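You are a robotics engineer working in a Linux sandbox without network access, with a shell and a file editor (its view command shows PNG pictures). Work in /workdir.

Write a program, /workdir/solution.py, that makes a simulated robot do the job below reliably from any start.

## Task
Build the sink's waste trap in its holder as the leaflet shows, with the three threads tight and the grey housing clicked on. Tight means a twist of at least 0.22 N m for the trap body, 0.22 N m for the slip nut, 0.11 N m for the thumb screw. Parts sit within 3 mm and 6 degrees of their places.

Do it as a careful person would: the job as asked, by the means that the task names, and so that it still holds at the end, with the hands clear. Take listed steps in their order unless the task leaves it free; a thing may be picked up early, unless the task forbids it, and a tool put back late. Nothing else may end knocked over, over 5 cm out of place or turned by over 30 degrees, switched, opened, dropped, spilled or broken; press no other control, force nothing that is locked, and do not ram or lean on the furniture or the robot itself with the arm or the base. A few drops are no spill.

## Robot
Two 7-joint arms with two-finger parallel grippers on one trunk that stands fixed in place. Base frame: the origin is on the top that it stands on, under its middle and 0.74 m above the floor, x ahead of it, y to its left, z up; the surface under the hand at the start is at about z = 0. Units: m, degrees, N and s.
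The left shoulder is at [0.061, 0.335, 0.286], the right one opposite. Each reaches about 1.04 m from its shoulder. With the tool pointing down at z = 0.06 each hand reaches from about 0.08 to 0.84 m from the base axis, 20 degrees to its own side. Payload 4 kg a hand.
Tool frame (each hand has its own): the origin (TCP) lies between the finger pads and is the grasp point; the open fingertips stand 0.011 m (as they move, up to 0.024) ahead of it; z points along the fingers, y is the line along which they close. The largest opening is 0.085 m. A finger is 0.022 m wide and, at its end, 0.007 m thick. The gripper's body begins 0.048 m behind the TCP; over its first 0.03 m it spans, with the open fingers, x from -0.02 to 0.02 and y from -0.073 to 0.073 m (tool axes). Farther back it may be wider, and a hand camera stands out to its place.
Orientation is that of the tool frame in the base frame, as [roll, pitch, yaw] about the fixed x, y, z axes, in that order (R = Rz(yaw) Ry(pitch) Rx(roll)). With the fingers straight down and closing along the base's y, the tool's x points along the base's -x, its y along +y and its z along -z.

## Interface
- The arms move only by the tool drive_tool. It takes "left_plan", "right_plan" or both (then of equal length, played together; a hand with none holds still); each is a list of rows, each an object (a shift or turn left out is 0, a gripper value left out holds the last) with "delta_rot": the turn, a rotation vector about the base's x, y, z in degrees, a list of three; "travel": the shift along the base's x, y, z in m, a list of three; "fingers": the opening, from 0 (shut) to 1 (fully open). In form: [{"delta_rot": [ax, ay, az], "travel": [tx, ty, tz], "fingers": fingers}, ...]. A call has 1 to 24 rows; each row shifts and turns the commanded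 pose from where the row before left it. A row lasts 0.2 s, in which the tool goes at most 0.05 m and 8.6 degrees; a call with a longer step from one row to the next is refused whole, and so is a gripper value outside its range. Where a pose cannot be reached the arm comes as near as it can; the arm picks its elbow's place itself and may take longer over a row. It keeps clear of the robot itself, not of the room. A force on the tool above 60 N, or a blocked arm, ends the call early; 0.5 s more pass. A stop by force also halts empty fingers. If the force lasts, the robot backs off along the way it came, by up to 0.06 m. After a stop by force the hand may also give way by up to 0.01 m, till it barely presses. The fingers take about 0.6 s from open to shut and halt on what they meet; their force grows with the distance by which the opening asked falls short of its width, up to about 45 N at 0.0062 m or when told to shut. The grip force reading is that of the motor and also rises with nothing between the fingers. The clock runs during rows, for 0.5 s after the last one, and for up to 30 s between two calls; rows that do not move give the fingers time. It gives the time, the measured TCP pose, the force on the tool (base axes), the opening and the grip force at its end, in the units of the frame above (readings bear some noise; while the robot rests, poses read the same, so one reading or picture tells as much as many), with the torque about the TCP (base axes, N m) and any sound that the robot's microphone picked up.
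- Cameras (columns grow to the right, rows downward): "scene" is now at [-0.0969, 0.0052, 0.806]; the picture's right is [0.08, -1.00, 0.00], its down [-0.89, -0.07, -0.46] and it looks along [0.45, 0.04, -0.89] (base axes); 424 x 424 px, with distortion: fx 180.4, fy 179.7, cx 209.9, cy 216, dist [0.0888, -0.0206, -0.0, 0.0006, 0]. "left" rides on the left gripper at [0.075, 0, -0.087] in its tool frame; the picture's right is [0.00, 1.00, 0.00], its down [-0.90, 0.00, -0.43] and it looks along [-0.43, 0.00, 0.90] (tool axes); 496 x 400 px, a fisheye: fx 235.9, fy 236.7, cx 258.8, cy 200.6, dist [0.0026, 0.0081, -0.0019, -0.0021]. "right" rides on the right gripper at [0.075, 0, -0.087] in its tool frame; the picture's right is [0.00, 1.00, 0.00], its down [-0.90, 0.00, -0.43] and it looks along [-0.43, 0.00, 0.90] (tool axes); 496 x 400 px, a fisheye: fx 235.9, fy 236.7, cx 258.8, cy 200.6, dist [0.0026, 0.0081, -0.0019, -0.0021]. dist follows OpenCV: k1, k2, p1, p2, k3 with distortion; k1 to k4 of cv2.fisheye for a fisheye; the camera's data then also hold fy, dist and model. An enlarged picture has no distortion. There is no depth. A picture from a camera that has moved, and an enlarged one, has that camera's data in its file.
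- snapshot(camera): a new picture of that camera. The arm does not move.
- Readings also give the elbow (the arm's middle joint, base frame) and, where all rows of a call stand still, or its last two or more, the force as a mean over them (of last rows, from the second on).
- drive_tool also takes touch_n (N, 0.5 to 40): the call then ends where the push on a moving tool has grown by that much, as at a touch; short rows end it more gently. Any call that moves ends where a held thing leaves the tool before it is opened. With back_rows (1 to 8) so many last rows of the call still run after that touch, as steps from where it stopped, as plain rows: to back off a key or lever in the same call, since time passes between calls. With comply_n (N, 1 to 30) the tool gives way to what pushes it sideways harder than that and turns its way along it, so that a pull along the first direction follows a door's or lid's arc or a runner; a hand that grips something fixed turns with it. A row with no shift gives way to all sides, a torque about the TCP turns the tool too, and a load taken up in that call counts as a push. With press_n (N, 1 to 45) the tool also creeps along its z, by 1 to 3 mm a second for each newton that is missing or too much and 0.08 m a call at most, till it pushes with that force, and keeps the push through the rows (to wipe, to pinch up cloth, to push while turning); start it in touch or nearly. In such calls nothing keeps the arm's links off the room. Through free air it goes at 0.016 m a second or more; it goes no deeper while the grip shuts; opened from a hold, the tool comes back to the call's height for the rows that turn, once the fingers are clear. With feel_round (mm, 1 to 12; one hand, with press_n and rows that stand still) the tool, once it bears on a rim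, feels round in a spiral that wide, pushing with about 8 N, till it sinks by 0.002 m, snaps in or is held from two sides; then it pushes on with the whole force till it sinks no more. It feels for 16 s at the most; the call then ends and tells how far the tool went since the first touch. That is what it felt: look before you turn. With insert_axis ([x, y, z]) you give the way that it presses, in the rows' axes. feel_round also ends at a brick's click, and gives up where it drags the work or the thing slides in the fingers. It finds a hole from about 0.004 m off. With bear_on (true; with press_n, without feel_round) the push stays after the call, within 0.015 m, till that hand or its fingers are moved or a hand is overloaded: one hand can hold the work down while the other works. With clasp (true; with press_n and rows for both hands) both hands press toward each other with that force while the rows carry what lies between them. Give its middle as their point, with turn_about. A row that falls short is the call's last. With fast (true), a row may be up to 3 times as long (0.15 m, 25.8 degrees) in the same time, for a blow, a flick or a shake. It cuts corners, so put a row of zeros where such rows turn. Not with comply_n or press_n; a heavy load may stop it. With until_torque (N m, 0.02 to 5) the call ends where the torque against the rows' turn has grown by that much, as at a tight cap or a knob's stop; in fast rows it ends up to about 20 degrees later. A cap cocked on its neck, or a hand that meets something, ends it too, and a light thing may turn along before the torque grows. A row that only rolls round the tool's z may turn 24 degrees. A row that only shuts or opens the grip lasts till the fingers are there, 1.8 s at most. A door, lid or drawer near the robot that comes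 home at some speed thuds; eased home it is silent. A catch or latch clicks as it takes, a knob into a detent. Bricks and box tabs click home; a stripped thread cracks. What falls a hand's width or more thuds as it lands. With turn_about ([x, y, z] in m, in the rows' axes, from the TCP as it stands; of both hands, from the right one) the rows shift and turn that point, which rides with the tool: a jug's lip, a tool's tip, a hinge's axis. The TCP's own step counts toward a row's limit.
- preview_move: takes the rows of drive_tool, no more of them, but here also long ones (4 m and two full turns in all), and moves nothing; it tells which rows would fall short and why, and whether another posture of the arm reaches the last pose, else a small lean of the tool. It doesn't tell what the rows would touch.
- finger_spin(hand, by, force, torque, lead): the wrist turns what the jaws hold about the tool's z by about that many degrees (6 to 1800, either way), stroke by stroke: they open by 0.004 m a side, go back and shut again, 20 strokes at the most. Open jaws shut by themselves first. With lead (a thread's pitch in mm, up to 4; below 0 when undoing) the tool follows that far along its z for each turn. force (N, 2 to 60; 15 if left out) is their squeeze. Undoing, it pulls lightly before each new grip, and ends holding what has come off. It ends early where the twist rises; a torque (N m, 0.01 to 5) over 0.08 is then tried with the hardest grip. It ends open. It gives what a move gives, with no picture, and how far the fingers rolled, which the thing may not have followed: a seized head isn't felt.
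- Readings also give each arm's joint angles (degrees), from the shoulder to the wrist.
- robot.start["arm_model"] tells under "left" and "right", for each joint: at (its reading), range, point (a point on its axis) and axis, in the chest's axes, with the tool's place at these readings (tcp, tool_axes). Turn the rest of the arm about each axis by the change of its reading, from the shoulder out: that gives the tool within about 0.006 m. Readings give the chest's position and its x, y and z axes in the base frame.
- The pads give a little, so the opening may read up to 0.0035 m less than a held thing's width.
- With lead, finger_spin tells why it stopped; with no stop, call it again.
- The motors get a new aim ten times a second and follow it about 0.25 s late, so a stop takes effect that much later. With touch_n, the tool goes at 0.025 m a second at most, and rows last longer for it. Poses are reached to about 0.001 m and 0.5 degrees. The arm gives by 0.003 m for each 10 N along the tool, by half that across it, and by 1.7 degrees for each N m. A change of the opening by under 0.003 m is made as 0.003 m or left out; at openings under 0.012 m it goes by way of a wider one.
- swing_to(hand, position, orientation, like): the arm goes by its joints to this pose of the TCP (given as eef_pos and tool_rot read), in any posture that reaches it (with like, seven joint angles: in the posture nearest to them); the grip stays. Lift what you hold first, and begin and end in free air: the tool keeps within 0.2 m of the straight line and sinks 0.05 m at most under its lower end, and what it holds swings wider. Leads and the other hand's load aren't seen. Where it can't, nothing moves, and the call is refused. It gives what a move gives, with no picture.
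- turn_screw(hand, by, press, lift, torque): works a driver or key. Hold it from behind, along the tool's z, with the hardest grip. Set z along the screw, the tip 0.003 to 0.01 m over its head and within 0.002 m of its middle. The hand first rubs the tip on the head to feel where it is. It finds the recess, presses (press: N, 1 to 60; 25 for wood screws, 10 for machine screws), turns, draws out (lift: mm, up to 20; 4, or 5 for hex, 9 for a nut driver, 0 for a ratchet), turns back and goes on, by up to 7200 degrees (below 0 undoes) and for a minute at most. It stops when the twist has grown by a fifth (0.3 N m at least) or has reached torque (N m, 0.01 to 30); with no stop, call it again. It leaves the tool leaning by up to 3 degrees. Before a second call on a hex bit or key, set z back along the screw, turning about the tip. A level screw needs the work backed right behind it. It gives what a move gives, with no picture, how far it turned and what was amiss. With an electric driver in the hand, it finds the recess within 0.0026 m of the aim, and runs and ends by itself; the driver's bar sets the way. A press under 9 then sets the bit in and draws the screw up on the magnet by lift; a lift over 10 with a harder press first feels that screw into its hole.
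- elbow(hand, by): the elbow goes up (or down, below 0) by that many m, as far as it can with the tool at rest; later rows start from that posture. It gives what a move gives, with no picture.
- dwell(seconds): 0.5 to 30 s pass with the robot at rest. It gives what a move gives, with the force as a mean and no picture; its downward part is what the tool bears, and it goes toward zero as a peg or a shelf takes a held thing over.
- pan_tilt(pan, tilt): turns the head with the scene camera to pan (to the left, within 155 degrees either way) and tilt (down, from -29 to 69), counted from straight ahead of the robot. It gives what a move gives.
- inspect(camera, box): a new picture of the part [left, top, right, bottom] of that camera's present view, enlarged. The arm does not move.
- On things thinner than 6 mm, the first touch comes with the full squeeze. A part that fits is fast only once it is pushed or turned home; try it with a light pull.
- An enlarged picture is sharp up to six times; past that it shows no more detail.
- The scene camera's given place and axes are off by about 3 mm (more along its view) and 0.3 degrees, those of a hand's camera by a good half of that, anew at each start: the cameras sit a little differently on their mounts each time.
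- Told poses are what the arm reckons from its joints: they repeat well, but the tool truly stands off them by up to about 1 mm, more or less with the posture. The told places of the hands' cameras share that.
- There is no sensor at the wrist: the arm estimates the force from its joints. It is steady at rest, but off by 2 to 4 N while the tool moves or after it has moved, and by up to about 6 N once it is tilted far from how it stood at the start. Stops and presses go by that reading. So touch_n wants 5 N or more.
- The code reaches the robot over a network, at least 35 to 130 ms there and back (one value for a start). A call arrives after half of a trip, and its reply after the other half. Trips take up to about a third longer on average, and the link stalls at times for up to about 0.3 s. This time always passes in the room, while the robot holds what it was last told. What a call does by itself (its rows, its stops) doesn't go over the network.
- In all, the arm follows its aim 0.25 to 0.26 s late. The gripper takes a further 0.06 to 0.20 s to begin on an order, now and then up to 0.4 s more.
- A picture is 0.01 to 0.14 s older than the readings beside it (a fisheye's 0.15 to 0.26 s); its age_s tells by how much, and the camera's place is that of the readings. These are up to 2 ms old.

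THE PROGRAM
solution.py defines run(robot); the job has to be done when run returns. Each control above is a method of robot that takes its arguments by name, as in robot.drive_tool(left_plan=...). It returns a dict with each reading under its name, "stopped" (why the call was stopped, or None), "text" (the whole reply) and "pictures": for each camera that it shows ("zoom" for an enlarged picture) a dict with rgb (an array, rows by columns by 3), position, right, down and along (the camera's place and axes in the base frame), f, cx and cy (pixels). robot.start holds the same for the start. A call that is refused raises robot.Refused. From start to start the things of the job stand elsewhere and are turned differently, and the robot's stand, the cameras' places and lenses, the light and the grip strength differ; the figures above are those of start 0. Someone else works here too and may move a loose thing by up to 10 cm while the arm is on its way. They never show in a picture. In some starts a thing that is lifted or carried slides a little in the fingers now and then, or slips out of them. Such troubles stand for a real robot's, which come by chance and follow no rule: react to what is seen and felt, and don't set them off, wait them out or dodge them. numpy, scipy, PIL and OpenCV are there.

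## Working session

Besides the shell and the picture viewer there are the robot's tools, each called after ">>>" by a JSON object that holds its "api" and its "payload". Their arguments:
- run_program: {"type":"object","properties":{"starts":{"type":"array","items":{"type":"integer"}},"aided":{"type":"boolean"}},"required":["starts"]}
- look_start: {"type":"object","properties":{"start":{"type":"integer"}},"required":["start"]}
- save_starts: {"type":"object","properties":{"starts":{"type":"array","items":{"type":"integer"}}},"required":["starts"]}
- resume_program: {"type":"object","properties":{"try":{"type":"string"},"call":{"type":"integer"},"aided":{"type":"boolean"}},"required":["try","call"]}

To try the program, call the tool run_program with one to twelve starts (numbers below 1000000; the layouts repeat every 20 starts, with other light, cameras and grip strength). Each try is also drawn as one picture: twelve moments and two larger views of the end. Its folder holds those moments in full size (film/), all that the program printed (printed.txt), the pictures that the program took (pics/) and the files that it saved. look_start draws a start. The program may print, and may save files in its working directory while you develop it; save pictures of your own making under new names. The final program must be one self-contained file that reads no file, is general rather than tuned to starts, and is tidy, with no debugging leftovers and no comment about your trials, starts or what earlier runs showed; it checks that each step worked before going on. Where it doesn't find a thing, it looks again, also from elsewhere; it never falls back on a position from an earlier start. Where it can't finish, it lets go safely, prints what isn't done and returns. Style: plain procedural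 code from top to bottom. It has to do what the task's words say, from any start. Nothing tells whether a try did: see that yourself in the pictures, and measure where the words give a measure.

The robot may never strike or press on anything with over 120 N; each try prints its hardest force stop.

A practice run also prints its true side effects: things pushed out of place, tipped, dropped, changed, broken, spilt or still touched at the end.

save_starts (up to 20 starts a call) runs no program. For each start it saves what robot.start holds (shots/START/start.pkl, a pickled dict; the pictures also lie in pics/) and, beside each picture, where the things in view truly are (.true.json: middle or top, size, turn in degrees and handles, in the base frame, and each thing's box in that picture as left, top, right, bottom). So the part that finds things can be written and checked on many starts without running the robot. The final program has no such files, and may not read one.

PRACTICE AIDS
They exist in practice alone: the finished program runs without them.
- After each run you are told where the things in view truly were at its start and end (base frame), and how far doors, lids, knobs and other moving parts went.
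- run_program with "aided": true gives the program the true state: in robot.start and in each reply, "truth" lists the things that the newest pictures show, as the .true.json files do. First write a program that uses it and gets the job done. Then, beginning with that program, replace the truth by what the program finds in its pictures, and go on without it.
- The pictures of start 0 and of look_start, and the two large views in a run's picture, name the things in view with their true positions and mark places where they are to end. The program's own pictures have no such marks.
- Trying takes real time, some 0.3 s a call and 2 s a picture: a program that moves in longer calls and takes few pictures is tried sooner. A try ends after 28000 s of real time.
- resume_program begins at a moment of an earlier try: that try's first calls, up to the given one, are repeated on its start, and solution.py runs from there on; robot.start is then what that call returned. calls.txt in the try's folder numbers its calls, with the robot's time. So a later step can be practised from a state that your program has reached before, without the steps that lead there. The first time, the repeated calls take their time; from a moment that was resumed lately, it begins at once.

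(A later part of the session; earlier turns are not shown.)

```bash
cd /workdir; grep -n '#' solution.py | grep -v -- '-----' | cut -c1-170; echo; sed -n 2440,2595p solution.py
```

```text
425:        # A ring that is seen edge-on shows the rims of its faces.
651:# Edges that tell the ends of a lying tube apart: its two upper lugs, or the rim of the pipe's grey band.
671:# Tones against the table's (brightness, redness, yellowness), and how far they may stray.
683:# Where the fingers take a part, in mm: its diameter there, the height of the fingertips in a grip
684:# from above, the height of a leaning grip, and the shoulder that such a grip must clear.
1131:        # A ring that is held by its faces is set down aslant, so that it tips over.
1134:        # The nut would topple right over if it were set down aslant.
1594:# The share of a thing's edges that a close-up must show for it to count as seen.
1710:        # In its block the screw is plain to see.
1713:        # A lying screw mirrors the table, so its edges may be faint.
1716:        # From the side these show few of their rims.
1737:        # From straight above, its two ends may have been mixed up.
1743:        # What has been dropped may lean otherwise than it seemed to.
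1999:        # The pinch levels the ring and draws it up against the outer finger.
2167:# Heights of each part's lower end above the table, in mm: where it first meets the trap, where it
2168:# may be let go, the highest at which it counts as put in, and its seat; then the part that guides it.
2175:# Pitch in mm, and the twist to tighten to in N m: about twice the least that counts as tight.
2177:# The height of the dip tube's lower end when it hangs in the cup the wrong way up.
2179:# How a ring may hang on a rim by one side: its tilt, how far it sags in mm, and its offset in radii.
2181:# The turn about the holder at which the body is set on, so that its outlet ends in line with the holder.
2245:        # From one side alone, a ring that hangs aslant looks much like one that lies deeper.
2382:        # The ring lies on top of the rim, so the fingertips first have to drag it to the middle.

    set_fingers(hand, 0.068)
    tool = tool_of(hand)
    inside = 0.08 + (tool[:3, 3] - job['poses']['housing'][:3, 3]) @ tool[:3, 2]
    move(hand, shifted(tool, -max(inside, 0) * tool[:3, 2]), 0.012)
    job['steadying'] = None


def twist_at_stop(reason, asked):
    """The twist at which a spin has stopped; nought if it has stopped for another reason."""
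    told = re.search(r'at about ([\d.]+) N m', reason)
    return float(told[1]) if told else asked * ('torque asked' in reason)


def tighten(name):
    """Spins a threaded part down until the twist says that it is tight, and checks its height."""
    pitch, torque = THREADS[name]
    if name == 'screw':
        hold_housing()
    grip = grip_in_trap(name, [hand for hand in HANDS if hand != job['steadying']])
    hand, centre, tight = grip['hand'], tool_of(grip['hand'])[:2, 3], 0
    set_fingers(hand, grip['width'] - 5 * MM)
    if abs(width_of(hand) - grip['width']) > 3.5 * MM:
        del job['poses'][name]
        raise Setback(f'the fingers did not get hold of the {name}')
    lowest = tool_of(hand)[2, 3] - job['poses'][name][2, 3] + step_of(name)['seat']
    for _ in range(9):
        reply = act('finger_spin', hand=hand, by=720, force=20, torque=torque, lead=pitch)
        tool = tool_of(hand)
        if reply['stopped'] and twist_at_stop(reply['stopped'], torque) < 0.75 * torque:
            raise Setback(f"the {name} could not be turned: {reply['stopped']}")
        tight = tight + 1 if reply['stopped'] else 0
        if tight == 2:
            break
        settle(hand, frame([*centre, max(tool[2, 3], lowest)], aligning(tool[:3, 2], -Z) @ tool[:3, :3]))
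    set_fingers(hand, opening_for(grip['width']))
    move(hand, backed(tool_of(hand), 0.06), 0.012, rest=3)
    height = look_in_trap(hand, name)[2, 3]
    if job['steadying']:
        park(hand)
        release_housing()
    if tight < 2 or height > step_of(name)['seat'] + 2.5 * MM:
        raise Setback(f'the {name} is not tight yet')


def click_housing():
    """Pushes the housing down on the pipe with the shut fingers on its hub, until it is heard to click."""
    hand, heard = stand_over_trap('housing'), None
    hub = apply(look_in_trap(hand, 'housing'), SOLIDS['housing'][1]['corners'][:, 1].max() * Z)
    tool = frame(hub + tip_reach(0) * Z, tool_of(hand)[:3, :3])
    set_fingers(hand, 0)
    settle(hand, shifted(tool, 0.025 * Z), MM)
    if creep(hand, shifted(tool, -3 * MM * Z), touch=6, step=2 * MM) > 7 * MM:
        raise Setback('something is in the way over the housing')
    for push in (15, 22, 30, 38):
        heard = heard or drive(hand, [{}] * 6, press_n=push, insert_axis=[0, 0, -1]).get('heard')
    move(hand, shifted(tool, 0.07 * Z), 0.012)
    set_fingers(hand, 0.07)
    height = look_in_trap(hand, 'housing')[2, 3]
    job['pushes'] += 1
    if height > step_of('housing')['seat'] + 2 * MM or not (heard or job['pushes'] > 1):
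        raise Setback('the housing has not clicked on')


def clear_site(names):
    """Moves the loose parts that the growing trap would shut in."""
    for name in names:
        if name in job['poses'] and not job['load'] and name not in job['cleared'] and shut_in(name):
            regrip(name)
        job['cleared'].add(name)


def install(name):
    if name in ('cup', 'body'):
        clear_site(['body'] if name == 'cup' else ORDER[ORDER.index('pipe'):])
    if job['setbacks'] and name not in THREADS and in_trap(name):
        job['last_seen'][name] = job['poses'].pop(name)[:3, 3]
    if name == 'screw':
        locate('block')
    locate(name)
    free_caught_ring(name)
    if not put_in(name):
        set_in(fetch(name))
        free_caught_ring(name)
    if not put_in(name):
        raise Setback(f'the {name} sits too high')
    if name in THREADS:
        tighten(name)
    elif name == 'housing':
        click_housing()
    if name in RINGS:
        job['poses'][name] = frame([*job['poses'][step_of(name)['guide']][:2, 3], step_of(name)['seat']])
    job['built'].append(name)


def persist(step, *arguments):
    """Does a step, and after each setback backs off and tries again."""
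    for attempt in range(ATTEMPTS):
        job['setbacks'] = attempt
        try:
            step(*arguments)
            return True
        except Setback as trouble:
            print(f'Setback: {trouble}.')
            withdraw()
    return False


def begin(robot):
    no_posts = np.zeros((0, 5))
    job.update(robot=robot, now=robot.start, mount={camera: np.eye(4) for camera in (*HANDS, 'scene')}, lens={},
               poses={}, last_seen={}, unproven=set(), doubts=[], clutter=no_posts, bystanders=no_posts, rail=no_posts,
               load={}, steadying=None, handled=set(), cleared=set(), built=[], pushes=0,
               setbacks=0, chance=np.random.default_rng(0))
    for hand in HANDS:
        lens = job['lens'][hand] = view_of(robot.start['pictures'][hand], hand)
        lens['on_tool'] = inverse(tool_of(hand)) @ lens['told']
        tone = tones(lens['rgb']).reshape(-1, 3)
        lens['table'] = np.median(tone[(tone[:, 1] > 0.03) & (tone[:, 2] > 0.12)], 0)


def clear_the_view():
    """Draws both hands back from over the work and swings them aside."""
    rows = [{'travel': [-0.03, 0, 0.03]}] * 3
    act('drive_tool', left_plan=rows, right_plan=rows)
    for hand in HANDS:
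        swing_along(hand, PARKED)


def leave_off():
    """Puts down what is still held and takes the hands aside."""
    for hand in list(job['load']):
        put_down(hand)
    for hand in HANDS:
        park(hand)


def set_down_here():
    """Lowers what is still held until it bears on something, and lets go of it there."""
    for hand in list(job['load']):
        tool = tool_of(hand)
        creep(hand, shifted(tool, -tool[2, 3] * Z), touch=6)
        let_go(hand)


def run(robot):
    begin(robot)
    if persist(clear_the_view) and persist(get_bearings):
        for name in ORDER:
            if not persist(install, name):
                break
    if not persist(leave_off):
        persist(set_down_here)
    left = [name for name in ORDER if name not in job['built']]
    if 'body' not in left and angle_between(job['poses']['body'][:3, 0], -job['poses']['holder'][:3, 1]) > 9:
        left.append('the outlet in line with the holder')
    print('Not done: ' + ', '.join(left) + '.' if left else 'The trap is built, tight and clicked on.')
```

```bash
cd /workdir; grep -n "torque\|TIGHT\|twist" solution.py | cut -c1-170; grep -n "^def " solution.py | sed -n '150,260p' | cut -c1-90
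```

```text
279:    twist = Rotation.from_matrix(pose[:3, :3] @ now[:3, :3].T).as_rotvec(degrees=True)
280:    count = int(max(norm(shift) / step, norm(twist) / 7)) + 1
281:    rows = [{'travel': (shift / count).tolist(), 'delta_rot': (twist / count).tolist()}] * count
1866:        starts = [nudged(pose, np.r_[0, 0, 0, twist], pads) for twist in turns]
2175:# Pitch in mm, and the twist to tighten to in N m: about twice the least that counts as tight.
2447:def twist_at_stop(reason, asked):
2448:    """The twist at which a spin has stopped; nought if it has stopped for another reason."""
2450:    return float(told[1]) if told else asked * ('torque asked' in reason)
2454:    """Spins a threaded part down until the twist says that it is tight, and checks its height."""
2455:    pitch, torque = THREADS[name]
2466:        reply = act('finger_spin', hand=hand, by=720, force=20, torque=torque, lead=pitch)
2468:        if reply['stopped'] and twist_at_stop(reply['stopped'], torque) < 0.75 * torque:
1475:def wall_posts(back):
1481:def greatest_heights(view, things, feet):
1489:def clutter_in(view):
1512:def held_names():
1516:def recheck(view):
1528:def survey():
1544:def visit(hands, tools):
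1555:def past_the_trap(eye, spot):
1561:def look_from_above(spot, heights, back=0.0):
1569:def look_down(spot):
1583:def trim_clutter(spot):
1600:def good_fit(name, quality):
1604:def close_up(hand, *things, margin=8 * MM):
1613:def close_up_from_aside(hand, *things, margin):
1626:def neighbours(name, pose):
1633:def turned_to_outlet(view, pose, others):
1643:def best_fit(views, name, starts, shifts, freedoms, others=(), possible=lambda pose: 
1659:def all_freedoms(name, pose):
1663:def buried(name, pose, others):
1672:def in_plain_sight(view, name, pose, others):
1676:def has_colour(view, name, pose, others=()):
1685:def contrast(view, name, pose):
1691:def marks_match(view, name, pose):
1700:def right_way_round(view, name, pose):
1707:def accept(view, name, quality, pose, expected):
1726:def possible_rest(views, name, others):
1731:def look_at(hand, name):
1750:def fallen_fit(views, name, spot, floors, others):
1765:def floors_near(spot):
1773:def study(name, pose, floors=()):
1788:def follow_up(name, view):
1800:def search(name):
1822:def left_at_trap(name):
1826:def study_trap(name):
1833:def look_where_left(name):
1848:def locate(name):
1863:def fit_held(view, grip):
1891:def solve_mount(seen):
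1903:def calibrate(hand):
1923:def get_bearings():
1943:def creep(hand, pose, touch=8, step=5 * MM):
1951:def holding(hand):
1956:def reach_in(hand, tool):
1965:def squeeze(grip):
1969:def prepare_fingers(hand, width):
1976:def approach(grip):
1991:def pick_up(grip):
2010:def lift_clear(hand):
2022:def let_go(hand, rise=APPROACH):
2031:def stood_upright(pose, place):
2035:def laid_down(name, pose, axis, middle):
2039:def into_block(name, target):
2043:def seat_in_block(hand):
2050:def hover(grip):
2068:def feel_for_hole(hand):
2072:def fingertip_height(tool, width):
2077:def touch_down(grip, target):
2090:def put_down(hand):
2111:def regrip(name):
2127:def fetch(name):
2144:def withdraw():
2186:def step_of(name):
2191:def on_axis(height, axes=np.eye(3)):
2195:def near_axis(place, within):
2199:def in_trap(name):
2203:def put_in(name):
2208:def poses_in_trap(name):
2223:def trap_as_seen(views, guide):
2231:def look_in_trap(hand, name):
2262:def stand_over_trap(name, yaws=range(0, 360, 45)):
2272:def plan_set_in(grip):
2286:def suits_trap(grip, room):
2291:def line_up(grip):
2320:def height_held(grip):
2324:def lower(grip, height):
2331:def find_hexagon(grip):
2342:def set_in(grip):
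2364:def caught_on_rim(name):
2368:def press_down(name):
2392:def free_caught_ring(name):
2398:def grip_in_trap(name, hands=HANDS):
2410:def hold_housing():
2438:def release_housing():
2447:def twist_at_stop(reason, asked):
2453:def tighten(name):
2484:def click_housing():
2503:def clear_site(names):
2511:def install(name):
2534:def persist(step, *arguments):
2547:def begin(robot):
2560:def clear_the_view():
2568:def leave_off():
2576:def set_down_here():
2584:def run(robot):
```

>>> {"api": "run_program", "payload": {"starts": [527,528,529,530,531,532,533,534,535,536]}}

```text
start 527: the program ran to its end; ended at 1564 s after 593 calls; force stops 0; side effects: none; picture: runs/088_start527/film.png
truly, at the start (base frame, m): trap cup middle [0.244, 0.009, 0.031], turned 47.0 degrees; cup seal middle [0.29, 0.271, 0.011], turned -101.0 degrees; dip tube middle [0.475, 0.157, 0.03], turned 108.0 degrees; inlet pipe middle [0.229, 0.097, 0.048], turned 114.0 degrees; pipe washer middle [0.373, 0.254, 0.012], turned -101.0 degrees; waste gasket middle [0.457, 0.237, 0.011], turned -101.0 degrees; waste strainer middle [0.158, 0.426, 0.006], turned 103.0 degrees; trap body middle [0.415, -0.035, 0.025], turned 66.0 degrees; slip nut middle [0.383, 0.392, 0.012], turned -174.0 degrees; waste housing middle [0.178, 0.294, 0.023], turned 179.0 degrees; thumb screw middle [0.2, 0.152, 0.01], turned 7.0 degrees; screw block middle [0.288, 0.465, 0.011], turned -90.0 degrees; soap grate middle [0.378, -0.155, 0.007], turned -86.0 degrees; black pump head middle [0.264, -0.16, 0.009], turned -90.0 degrees; short flask middle [0.438, -0.235, 0.04], turned -90.0 degrees; trap leaflet middle [0.622, 0.21, 0.133], turned -90.0 degrees
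truly, at the end (base frame, m): trap cup middle [0.348, 0.15, 0.043], turned 29.0 degrees; dip tube middle [0.347, 0.151, 0.067], turned 111.0 degrees; inlet pipe middle [0.347, 0.151, 0.145], turned 121.0 degrees; pipe washer middle [0.348, 0.151, 0.146], turned -88.0 degrees; waste gasket middle [0.347, 0.151, 0.219], turned -101.0 degrees; waste strainer middle [0.347, 0.151, 0.218], turned 103.0 degrees; trap body middle [0.348, 0.133, 0.102], turned -90.0 degrees; slip nut middle [0.348, 0.15, 0.141], turned 170.0 degrees; waste housing middle [0.347, 0.151, 0.198], turned 180.0 degrees; thumb screw middle [0.347, 0.151, 0.22], turned -167.0 degrees; long pump tube middle [0.408, -0.764, 0.07], turned -90.0 degrees; short pump tube middle [0.408, -0.816, 0.085], turned -90.0 degrees; pump block middle [0.408, -0.79, 0.047], turned -90.0 degrees; tall flask middle [0.438, -0.635, 0.055], turned -90.0 degrees; screw block middle [0.288, 0.465, 0.011], turned -90.0 degrees; bamboo tray middle [0.308, 0.95, 0.018], turned -90.0 degrees
Setback: the arm was stopped: stopped (left hand): the held thing left the tool; the commanded pose is now the measured one.
The trap is built, tight and clicked on.

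start 528: the program ran to its end; ended at 2471 s after 989 calls; force stops 0; side effects: none; picture: runs/088_start528/film.png
truly, at the start (base frame, m): trap cup middle [0.388, -0.333, 0.031], turned -18.0 degrees; cup seal middle [0.26, -0.022, 0.011], turned -96.0 degrees; dip tube middle [0.182, 0.019, 0.03], turned 5.0 degrees; inlet pipe middle [0.41, -0.108, 0.048], turned -109.0 degrees; pipe washer middle [0.345, -0.031, 0.012], turned -96.0 degrees; waste gasket middle [0.429, -0.04, 0.011], turned -96.0 degrees; waste strainer middle [0.196, 0.253, 0.006], turned 95.0 degrees; trap body middle [0.439, -0.218, 0.025], turned -76.0 degrees; slip nut middle [0.357, 0.056, 0.012], turned -80.0 degrees; waste housing middle [0.388, 0.219, 0.023], turned -114.0 degrees; thumb screw middle [0.072, 0.068, 0.01], turned 0.0 degrees; trap leaflet middle [0.617, -0.127, 0.133], turned -90.0 degrees; screw block middle [0.288, 0.165, 0.011], turned -90.0 degrees; soap grate middle [0.378, -0.455, 0.007], turned -86.0 degrees; seal rest middle [0.345, -0.031, 0.005], turned -96.0 degrees; short flask middle [0.438, -0.535, 0.04], turned -90.0 degrees
truly, at the end (base frame, m): trap cup middle [0.348, -0.15, 0.043], turned -31.0 degrees; cup seal middle [0.347, -0.15, 0.059], turned -101.0 degrees; inlet pipe middle [0.349, -0.15, 0.145], turned -110.0 degrees; waste gasket middle [0.349, -0.15, 0.219], turned -98.0 degrees; waste strainer middle [0.349, -0.15, 0.219], turned -27.0 degrees; trap body middle [0.348, -0.167, 0.102], turned -90.0 degrees; slip nut middle [0.348, -0.15, 0.141], turned -103.0 degrees; waste housing middle [0.349, -0.15, 0.198], turned -113.0 degrees; thumb screw middle [0.072, 0.068, 0.01], turned 0.0 degrees; bamboo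 tray middle [0.308, 0.65, 0.018], turned -90.0 degrees; stone stand middle [0.323, -0.732, 0.011], turned -90.0 degrees; black collar middle [0.258, -0.535, 0.013], turned -90.0 degrees; neck seal middle [0.343, -0.545, 0.005], turned -90.0 degrees; black pump head middle [0.265, -0.46, 0.009], turned -90.0 degrees; soap block middle [0.443, -0.635, 0.014], turned -6.0 degrees; short flask middle [0.438, -0.535, 0.04], turned -90.0 degrees
Setback: the body could not be lifted.
Setback: the arm was stopped: stopped (right hand): the held thing left the tool; the commanded pose is now the measured one.
Setback: the strainer is nowhere to be seen.
Setback: the fingers did not get hold of the strainer.
Setback: the strainer could not be lifted.
Setback: no hand can get at the screw.
Setback: no hand can get at the screw.
Setback: no hand can get at the screw.
Setback: no hand can get at the screw.
Setback: no hand can get at the screw.
Setback: no hand can get at the screw.
Setback: no hand can get at the screw.
Setback: no hand can get at the screw.
Not done: screw.

start 529: the program ran to its end; ended at 1638 s after 599 calls; force stops 0; side effects: none; picture: runs/088_start529/film.png
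truly, at the start (base frame, m): trap cup middle [0.366, -0.213, 0.031], turned 77.0 degrees; cup seal middle [0.217, 0.1, 0.011], turned -83.0 degrees; dip tube middle [0.459, -0.24, 0.03], turned 144.0 degrees; inlet pipe middle [0.283, 0.358, 0.048], turned 35.0 degrees; pipe washer middle [0.301, 0.111, 0.012], turned -83.0 degrees; waste gasket middle [0.385, 0.122, 0.011], turned -83.0 degrees; waste strainer middle [0.219, -0.075, 0.006], turned -167.0 degrees; trap body middle [0.425, -0.063, 0.028], turned -147.0 degrees; slip nut middle [0.383, 0.277, 0.012], turned 44.0 degrees; waste housing middle [0.141, 0.256, 0.023], turned -70.0 degrees; thumb screw middle [0.256, 0.027, 0.01], turned 102.0 degrees; short flask middle [0.438, -0.435, 0.04], turned -90.0 degrees; soap grate middle [0.378, -0.355, 0.007], turned -86.0 degrees; trap leaflet middle [0.619, 0.024, 0.133], turned -90.0 degrees; seal rest middle [0.301, 0.111, 0.005], turned -83.0 degrees; neck seal middle [0.343, -0.445, 0.005], turned -90.0 degrees
truly, at the end (base frame, m): trap cup middle [0.348, -0.05, 0.043], turned 87.0 degrees; cup seal middle [0.348, -0.051, 0.059], turned -75.0 degrees; dip tube middle [0.348, -0.05, 0.067], turned 144.0 degrees; inlet pipe middle [0.349, -0.05, 0.145], turned 33.0 degrees; pipe washer middle [0.348, -0.05, 0.146], turned -84.0 degrees; waste gasket middle [0.348, -0.05, 0.219], turned -89.0 degrees; waste strainer middle [0.349, -0.051, 0.218], turned -168.0 degrees; trap body middle [0.348, -0.067, 0.102], turned -90.0 degrees; slip nut middle [0.348, -0.05, 0.141], turned 26.0 degrees; waste housing middle [0.349, -0.05, 0.198], turned -70.0 degrees; thumb screw middle [0.349, -0.05, 0.22], turned -75.0 degrees; bamboo tray middle [0.308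, 0.75, 0.018], turned -90.0 degrees; stone stand middle [0.323, -0.632, 0.011], turned -90.0 degrees; black collar middle [0.258, -0.435, 0.013], turned -90.0 degrees; tall flask middle [0.438, -0.835, 0.055], turned -90.0 degrees; bristle head middle [0.443, -0.735, 0.023], turned -90.0 degrees
The trap is built, tight and clicked on.

start 530: the program ran to its end; ended at 1465 s after 533 calls; force stops 0; side effects: none; picture: runs/088_start530/film.png
truly, at the start (base frame, m): trap cup middle [0.186, -0.285, 0.031], turned -53.0 degrees; cup seal middle [0.163, 0.065, 0.011], turned -88.0 degrees; dip tube middle [0.448, -0.054, 0.03], turned -62.0 degrees; inlet pipe middle [0.241, 0.152, 0.048], turned -127.0 degrees; pipe washer middle [0.248, 0.068, 0.012], turned -88.0 degrees; waste gasket middle [0.333, 0.071, 0.011], turned -88.0 degrees; waste strainer middle [0.193, -0.155, 0.006], turned -20.0 degrees; trap body middle [0.361, -0.203, 0.025], turned 89.0 degrees; slip nut middle [0.415, 0.302, 0.012], turned -33.0 degrees; waste housing middle [0.19, -0.06, 0.023], turned 169.0 degrees; thumb screw middle [0.431, 0.214, 0.01], turned -146.0 degrees; trap leaflet middle [0.604, 0.001, 0.133], turned -89.0 degrees; soap grate middle [0.378, -0.355, 0.007], turned -86.0 degrees; screw block middle [0.288, 0.265, 0.011], turned -90.0 degrees; black pump head middle [0.264, -0.36, 0.009], turned -90.0 degrees; short flask middle [0.438, -0.435, 0.04], turned -90.0 degrees
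truly, at the end (base frame, m): trap cup middle [0.349, -0.05, 0.043], turned -30.0 degrees; cup seal middle [0.348, -0.05, 0.059], turned -85.0 degrees; dip tube middle [0.349, -0.05, 0.067], turned -61.0 degrees; inlet pipe middle [0.349, -0.05, 0.145], turned -128.0 degrees; pipe washer middle [0.349, -0.05, 0.146], turned -80.0 degrees; waste gasket middle [0.349, -0.05, 0.219], turned -89.0 degrees; waste strainer middle [0.349, -0.051, 0.218], turned -20.0 degrees; trap body middle [0.349, -0.067, 0.102], turned -88.0 degrees; slip nut middle [0.349, -0.05, 0.141], turned -36.0 degrees; waste housing middle [0.349, -0.05, 0.198], turned 169.0 degrees; thumb screw middle [0.349, -0.05, 0.22], turned -34.0 degrees; bamboo tray middle [0.308, 0.75, 0.018], turned -90.0 degrees; stone stand middle [0.323, -0.632, 0.011], turned -90.0 degrees; black collar middle [0.258, -0.435, 0.013], turned -90.0 degrees; tall flask middle [0.438, -0.835, 0.055], turned -90.0 degrees; bristle head middle [0.443, -0.735, 0.023], turned -90.0 degrees
The trap is built, tight and clicked on.

start 531: the program ran to its end; ended at 1683 s after 615 calls; force stops 0; side effects: none; picture: runs/088_start531/film.png
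truly, at the start (base frame, m): trap cup middle [0.347, -0.194, 0.031], turned -60.0 degrees; cup seal middle [0.268, 0.083, 0.011], turned -75.0 degrees; dip tube middle [0.118, 0.0, 0.03], turned 35.0 degrees; inlet pipe middle [0.254, 0.009, 0.048], turned 143.0 degrees; pipe washer middle [0.35, 0.105, 0.012], turned -75.0 degrees; waste gasket middle [0.432, 0.127, 0.011], turned -75.0 degrees; waste strainer middle [0.166, 0.191, 0.006], turned 87.0 degrees; trap body middle [0.448, -0.052, 0.025], turned -156.0 degrees; slip nut middle [0.329, 0.196, 0.012], turned -78.0 degrees; waste housing middle [0.473, 0.352, 0.023], turned 33.0 degrees; thumb screw middle [0.212, 0.267, 0.01], turned -73.0 degrees; trap leaflet middle [0.624, 0.019, 0.133], turned -90.0 degrees; screw block middle [0.288, 0.265, 0.011], turned -90.0 degrees; seal rest middle [0.35, 0.105, 0.005], turned -75.0 degrees; soap grate middle [0.378, -0.355, 0.007], turned -86.0 degrees
truly, at the end (base frame, m): trap cup middle [0.348, -0.049, 0.043], turned -90.0 degrees; cup seal middle [0.349, -0.049, 0.059], turned -78.0 degrees; dip tube middle [0.348, -0.049, 0.067], turned 34.0 degrees; inlet pipe middle [0.348, -0.049, 0.145], turned 133.0 degrees; pipe washer middle [0.348, -0.049, 0.146], turned -72.0 degrees; waste gasket middle [0.348, -0.049, 0.219], turned -84.0 degrees; waste strainer middle [0.348, -0.048, 0.218], turned 73.0 degrees; trap body middle [0.347, -0.066, 0.102], turned -92.0 degrees; slip nut middle [0.348, -0.049, 0.141], turned -82.0 degrees; waste housing middle [0.348, -0.049, 0.198], turned 21.0 degrees; thumb screw middle [0.348, -0.049, 0.22], turned 83.0 degrees; bamboo tray middle [0.308, 0.75, 0.018], turned -90.0 degrees; stone stand middle [0.323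, -0.632, 0.011], turned -90.0 degrees; black collar middle [0.258, -0.435, 0.013], turned -90.0 degrees; tall flask middle [0.438, -0.835, 0.055], turned -90.0 degrees; bristle head middle [0.443, -0.735, 0.023], turned -90.0 degrees
Setback: the fingers did not get hold of the body.
The trap is built, tight and clicked on.

start 532: the program ran to its end; ended at 1827 s after 713 calls; force stops 0; side effects: none; picture: runs/088_start532/film.png
truly, at the start (base frame, m): trap cup middle [0.098, -0.016, 0.031], turned 39.0 degrees; cup seal middle [0.281, 0.237, 0.011], turned -96.0 degrees; dip tube middle [0.236, 0.031, 0.03], turned -9.0 degrees; inlet pipe middle [0.45, 0.303, 0.048], turned 161.0 degrees; pipe washer middle [0.366, 0.228, 0.012], turned -96.0 degrees; waste gasket middle [0.45, 0.218, 0.011], turned -96.0 degrees; waste strainer middle [0.41, 0.508, 0.006], turned 164.0 degrees; trap body middle [0.352, -0.074, 0.025], turned 27.0 degrees; slip nut middle [0.194, 0.15, 0.012], turned -84.0 degrees; waste housing middle [0.274, 0.111, 0.023], turned 21.0 degrees; thumb screw middle [0.33, 0.307, 0.01], turned 93.0 degrees; trap leaflet middle [0.608, 0.163, 0.133], turned -89.0 degrees; soap grate middle [0.378, -0.205, 0.007], turned -86.0 degrees; seal rest middle [0.366, 0.228, 0.005], turned -96.0 degrees; black pump head middle [0.264, -0.21, 0.009], turned -90.0 degrees; screw block middle [0.288, 0.415, 0.011], turned -90.0 degrees
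truly, at the end (base frame, m): trap cup middle [0.348, 0.1, 0.043], turned 88.0 degrees; cup seal middle [0.348, 0.1, 0.059], turned -92.0 degrees; inlet pipe middle [0.347, 0.1, 0.145], turned 159.0 degrees; waste gasket middle [0.347, 0.1, 0.219], turned -93.0 degrees; waste strainer middle [0.347, 0.099, 0.218], turned 163.0 degrees; trap body middle [0.347, 0.083, 0.102], turned -92.0 degrees; slip nut middle [0.348, 0.1, 0.141], turned -85.0 degrees; waste housing middle [0.347, 0.1, 0.198], turned 22.0 degrees; thumb screw middle [0.347, 0.1, 0.22], turned -56.0 degrees; long pump tube middle [0.408, -0.814, 0.07], turned -90.0 degrees; short pump tube middle [0.408, -0.866, 0.085], turned -90.0 degrees; tall flask middle [0.438, -0.685, 0.055], turned -90.0 degrees; bamboo tray middle [0.308, 0.9, 0.018], turned -90.0 degrees; pump block middle [0.408, -0.84, 0.047], turned -90.0 degrees; stone stand middle [0.323, -0.482, 0.011], turned -90.0 degrees; bristle head middle [0.443, -0.585, 0.023], turned -90.0 degrees
Setback: the housing is not where it was seen.
Setback: the arm was stopped: stopped (left hand): the held thing left the tool; the commanded pose is now the measured one.
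The trap is built, tight and clicked on.

start 533: the program ran to its end; ended at 1525 s after 578 calls; force stops 0; side effects: none; picture: runs/088_start533/film.png
truly, at the start (base frame, m): trap cup middle [0.255, -0.2, 0.031], turned -12.0 degrees; cup seal middle [0.273, 0.098, 0.011], turned -83.0 degrees; dip tube middle [0.343, -0.261, 0.03], turned 4.0 degrees; inlet pipe middle [0.466, 0.257, 0.048], turned 33.0 degrees; pipe washer middle [0.358, 0.108, 0.012], turned -83.0 degrees; waste gasket middle [0.442, 0.118, 0.011], turned -83.0 degrees; waste strainer middle [0.185, 0.021, 0.006], turned 0.0 degrees; trap body middle [0.482, -0.011, 0.025], turned -84.0 degrees; slip nut middle [0.177, 0.323, 0.012], turned 40.0 degrees; waste housing middle [0.383, 0.271, 0.023], turned -66.0 degrees; thumb screw middle [0.275, 0.009, 0.01], turned -38.0 degrees; seal rest middle [0.358, 0.108, 0.005], turned -83.0 degrees; screw block middle [0.288, 0.265, 0.011], turned -90.0 degrees; trap leaflet middle [0.622, 0.01, 0.133], turned -90.0 degrees; soap grate middle [0.378, -0.355, 0.007], turned -86.0 degrees; short flask middle [0.438, -0.435, 0.04], turned -90.0 degrees
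truly, at the end (base frame, m): trap cup middle [0.348, -0.05, 0.043], turned 29.0 degrees; cup seal middle [0.348, -0.05, 0.059], turned -84.0 degrees; dip tube middle [0.348, -0.05, 0.067], turned 3.0 degrees; inlet pipe middle [0.347, -0.05, 0.145], turned 29.0 degrees; pipe washer middle [0.348, -0.049, 0.146], turned -88.0 degrees; waste gasket middle [0.347, -0.05, 0.219], turned -90.0 degrees; waste strainer middle [0.347, -0.05, 0.218], turned -4.0 degrees; trap body middle [0.349, -0.066, 0.102], turned -87.0 degrees; slip nut middle [0.348, -0.05, 0.141], turned 27.0 degrees; waste housing middle [0.347, -0.05, 0.198], turned -69.0 degrees; thumb screw middle [0.347, -0.05, 0.22], turned 163.0 degrees; bamboo tray middle [0.308, 0.75, 0.018], turned -90.0 degrees; stone stand middle [0.323, -0.632, 0.011], turned -90.0 degrees; black collar middle [0.258, -0.435, 0.013], turned -90.0 degrees; tall flask middle [0.438, -0.835, 0.055], turned -90.0 degrees; bristle head middle [0.443, -0.735, 0.023], turned -90.0 degrees
Setback: the fingers did not get hold of the body.
The trap is built, tight and clicked on.

start 534: the program ran to its end; ended at 1673 s after 638 calls; force stops 0; side effects: none; picture: runs/088_start534/film.png
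truly, at the start (base frame, m): trap cup middle [0.297, -0.119, 0.031], turned -131.0 degrees; cup seal middle [0.265, 0.048, 0.011], turned -84.0 degrees; dip tube middle [0.191, -0.272, 0.03], turned 127.0 degrees; inlet pipe middle [0.43, -0.022, 0.048], turned -20.0 degrees; pipe washer middle [0.349, 0.057, 0.012], turned -84.0 degrees; waste gasket middle [0.434, 0.065, 0.011], turned -84.0 degrees; waste strainer middle [0.144, 0.141, 0.006], turned 94.0 degrees; trap body middle [0.421, -0.178, 0.025], turned 80.0 degrees; slip nut middle [0.384, 0.27, 0.012], turned -42.0 degrees; waste housing middle [0.5, 0.245, 0.023], turned -17.0 degrees; thumb screw middle [0.203, 0.289, 0.01], turned -17.0 degrees; trap leaflet middle [0.608, -0.027, 0.133], turned -91.0 degrees; seal rest middle [0.349, 0.057, 0.005], turned -84.0 degrees; screw block middle [0.288, 0.265, 0.011], turned -90.0 degrees; soap grate middle [0.378, -0.355, 0.007], turned -86.0 degrees; black pump head middle [0.264, -0.36, 0.009], turned -90.0 degrees
truly, at the end (base frame, m): trap cup middle [0.348, -0.05, 0.043], turned -149.0 degrees; cup seal middle [0.348, -0.05, 0.059], turned -84.0 degrees; inlet pipe middle [0.348, -0.051, 0.145], turned -17.0 degrees; pipe washer middle [0.347, -0.05, 0.146], turned -79.0 degrees; waste gasket middle [0.347, -0.051, 0.219], turned -87.0 degrees; waste strainer middle [0.347, -0.05, 0.218], turned 97.0 degrees; trap body middle [0.349, -0.067, 0.102], turned -86.0 degrees; slip nut middle [0.348, -0.05, 0.141], turned -53.0 degrees; waste housing middle [0.348, -0.051, 0.198], turned -15.0 degrees; thumb screw middle [0.348, -0.051, 0.22], turned -101.0 degrees; bamboo tray middle [0.308, 0.75, 0.018], turned -90.0 degrees; stone stand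 middle [0.323, -0.632, 0.011], turned -90.0 degrees; black collar middle [0.258, -0.435, 0.013], turned -90.0 degrees; tall flask middle [0.438, -0.835, 0.055], turned -90.0 degrees; bristle head middle [0.443, -0.735, 0.023], turned -90.0 degrees; long pump tube middle [0.408, -0.964, 0.07], turned -90.0 degrees
The trap is built, tight and clicked on.

start 535: the program ran to its end; ended at 1434 s after 542 calls; force stops 0; side effects: none; picture: runs/088_start535/film.png
truly, at the start (base frame, m): trap cup middle [0.176, 0.105, 0.031], turned -19.0 degrees; cup seal middle [0.301, 0.094, 0.011], turned -76.0 degrees; dip tube middle [0.418, -0.135, 0.03], turned -159.0 degrees; inlet pipe middle [0.471, 0.226, 0.048], turned -109.0 degrees; pipe washer middle [0.383, 0.114, 0.012], turned -76.0 degrees; waste gasket middle [0.466, 0.134, 0.011], turned -76.0 degrees; waste strainer middle [0.243, -0.01, 0.006], turned -3.0 degrees; trap body middle [0.26, -0.204, 0.025], turned 31.0 degrees; slip nut middle [0.09, 0.091, 0.012], turned -84.0 degrees; waste housing middle [0.456, 0.375, 0.023], turned 78.0 degrees; thumb screw middle [0.442, 0.037, 0.01], turned -132.0 degrees; trap leaflet middle [0.623, 0.008, 0.133], turned -91.0 degrees; seal rest middle [0.383, 0.114, 0.005], turned -76.0 degrees; screw block middle [0.288, 0.265, 0.011], turned -90.0 degrees; soap grate middle [0.378, -0.355, 0.007], turned -86.0 degrees; short flask middle [0.438, -0.435, 0.04], turned -90.0 degrees
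truly, at the end (base frame, m): trap cup middle [0.348, -0.05, 0.043], turned -31.0 degrees; cup seal middle [0.348, -0.049, 0.059], turned -76.0 degrees; dip tube middle [0.348, -0.05, 0.067], turned -159.0 degrees; inlet pipe middle [0.348, -0.05, 0.145], turned -108.0 degrees; pipe washer middle [0.348, -0.049, 0.146], turned -83.0 degrees; waste gasket middle [0.348, -0.05, 0.219], turned -75.0 degrees; waste strainer middle [0.348, -0.05, 0.218], turned -3.0 degrees; trap body middle [0.347, -0.067, 0.102], turned -93.0 degrees; slip nut middle [0.348, -0.05, 0.141], turned -103.0 degrees; waste housing middle [0.348, -0.05, 0.198], turned 79.0 degrees; thumb screw middle [0.348, -0.05, 0.22], turned -75.0 degrees; bamboo tray middle [0.308, 0.75, 0.018], turned -90.0 degrees; stone stand middle [0.323, -0.632, 0.011], turned -90.0 degrees; black collar middle [0.258, -0.435, 0.013], turned -90.0 degrees; tall flask middle [0.438, -0.835, 0.055], turned -90.0 degrees; bristle head middle [0.443, -0.735, 0.023], turned -90.0 degrees
The trap is built, tight and clicked on.

start 536: the program ran to its end; ended at 1615 s after 629 calls; force stops 0; side effects: none; picture: runs/088_start536/film.png
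truly, at the start (base frame, m): trap cup middle [0.161, -0.209, 0.031], turned 56.0 degrees; cup seal middle [0.243, -0.027, 0.011], turned -86.0 degrees; dip tube middle [0.263, -0.312, 0.03], turned -175.0 degrees; inlet pipe middle [0.358, 0.107, 0.048], turned -133.0 degrees; pipe washer middle [0.328, -0.022, 0.012], turned -86.0 degrees; waste gasket middle [0.413, -0.016, 0.011], turned -86.0 degrees; waste strainer middle [0.411, 0.256, 0.006], turned -52.0 degrees; trap body middle [0.41, -0.349, 0.025], turned -105.0 degrees; slip nut middle [0.239, -0.121, 0.012], turned 5.0 degrees; waste housing middle [0.129, 0.156, 0.023], turned 8.0 degrees; thumb screw middle [0.307, 0.041, 0.01], turned 107.0 degrees; seal rest middle [0.328, -0.022, 0.005], turned -86.0 degrees; screw block middle [0.288, 0.165, 0.011], turned -90.0 degrees; trap leaflet middle [0.625, -0.011, 0.133], turned -90.0 degrees; soap grate middle [0.378, -0.455, 0.007], turned -86.0 degrees; short flask middle [0.438, -0.535, 0.04], turned -90.0 degrees
truly, at the end (base frame, m): trap cup middle [0.347, -0.15, 0.043], turned 90.0 degrees; cup seal middle [0.347, -0.15, 0.059], turned -83.0 degrees; dip tube middle [0.347, -0.149, 0.067], turned -176.0 degrees; inlet pipe middle [0.347, -0.15, 0.145], turned -138.0 degrees; pipe washer middle [0.347, -0.15, 0.146], turned -99.0 degrees; waste gasket middle [0.347, -0.15, 0.219], turned -27.0 degrees; waste strainer middle [0.347, -0.15, 0.218], turned -59.0 degrees; trap body middle [0.347, -0.166, 0.102], turned -92.0 degrees; slip nut middle [0.347, -0.15, 0.141], turned 5.0 degrees; waste housing middle [0.347, -0.15, 0.198], turned 2.0 degrees; thumb screw middle [0.347, -0.15, 0.22], turned -77.0 degrees; bamboo tray middle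 [0.308, 0.65, 0.018], turned -90.0 degrees; stone stand middle [0.323, -0.732, 0.011], turned -90.0 degrees; black collar middle [0.258, -0.535, 0.013], turned -90.0 degrees; neck seal middle [0.343, -0.545, 0.005], turned -90.0 degrees; black pump head middle [0.265, -0.46, 0.009], turned -90.0 degrees
Setback: the cup is not where it was seen.
Setback: the arm was stopped: stopped (right hand): the held thing left the tool; the commanded pose is now the measured one.
The trap is built, tight and clicked on.
```

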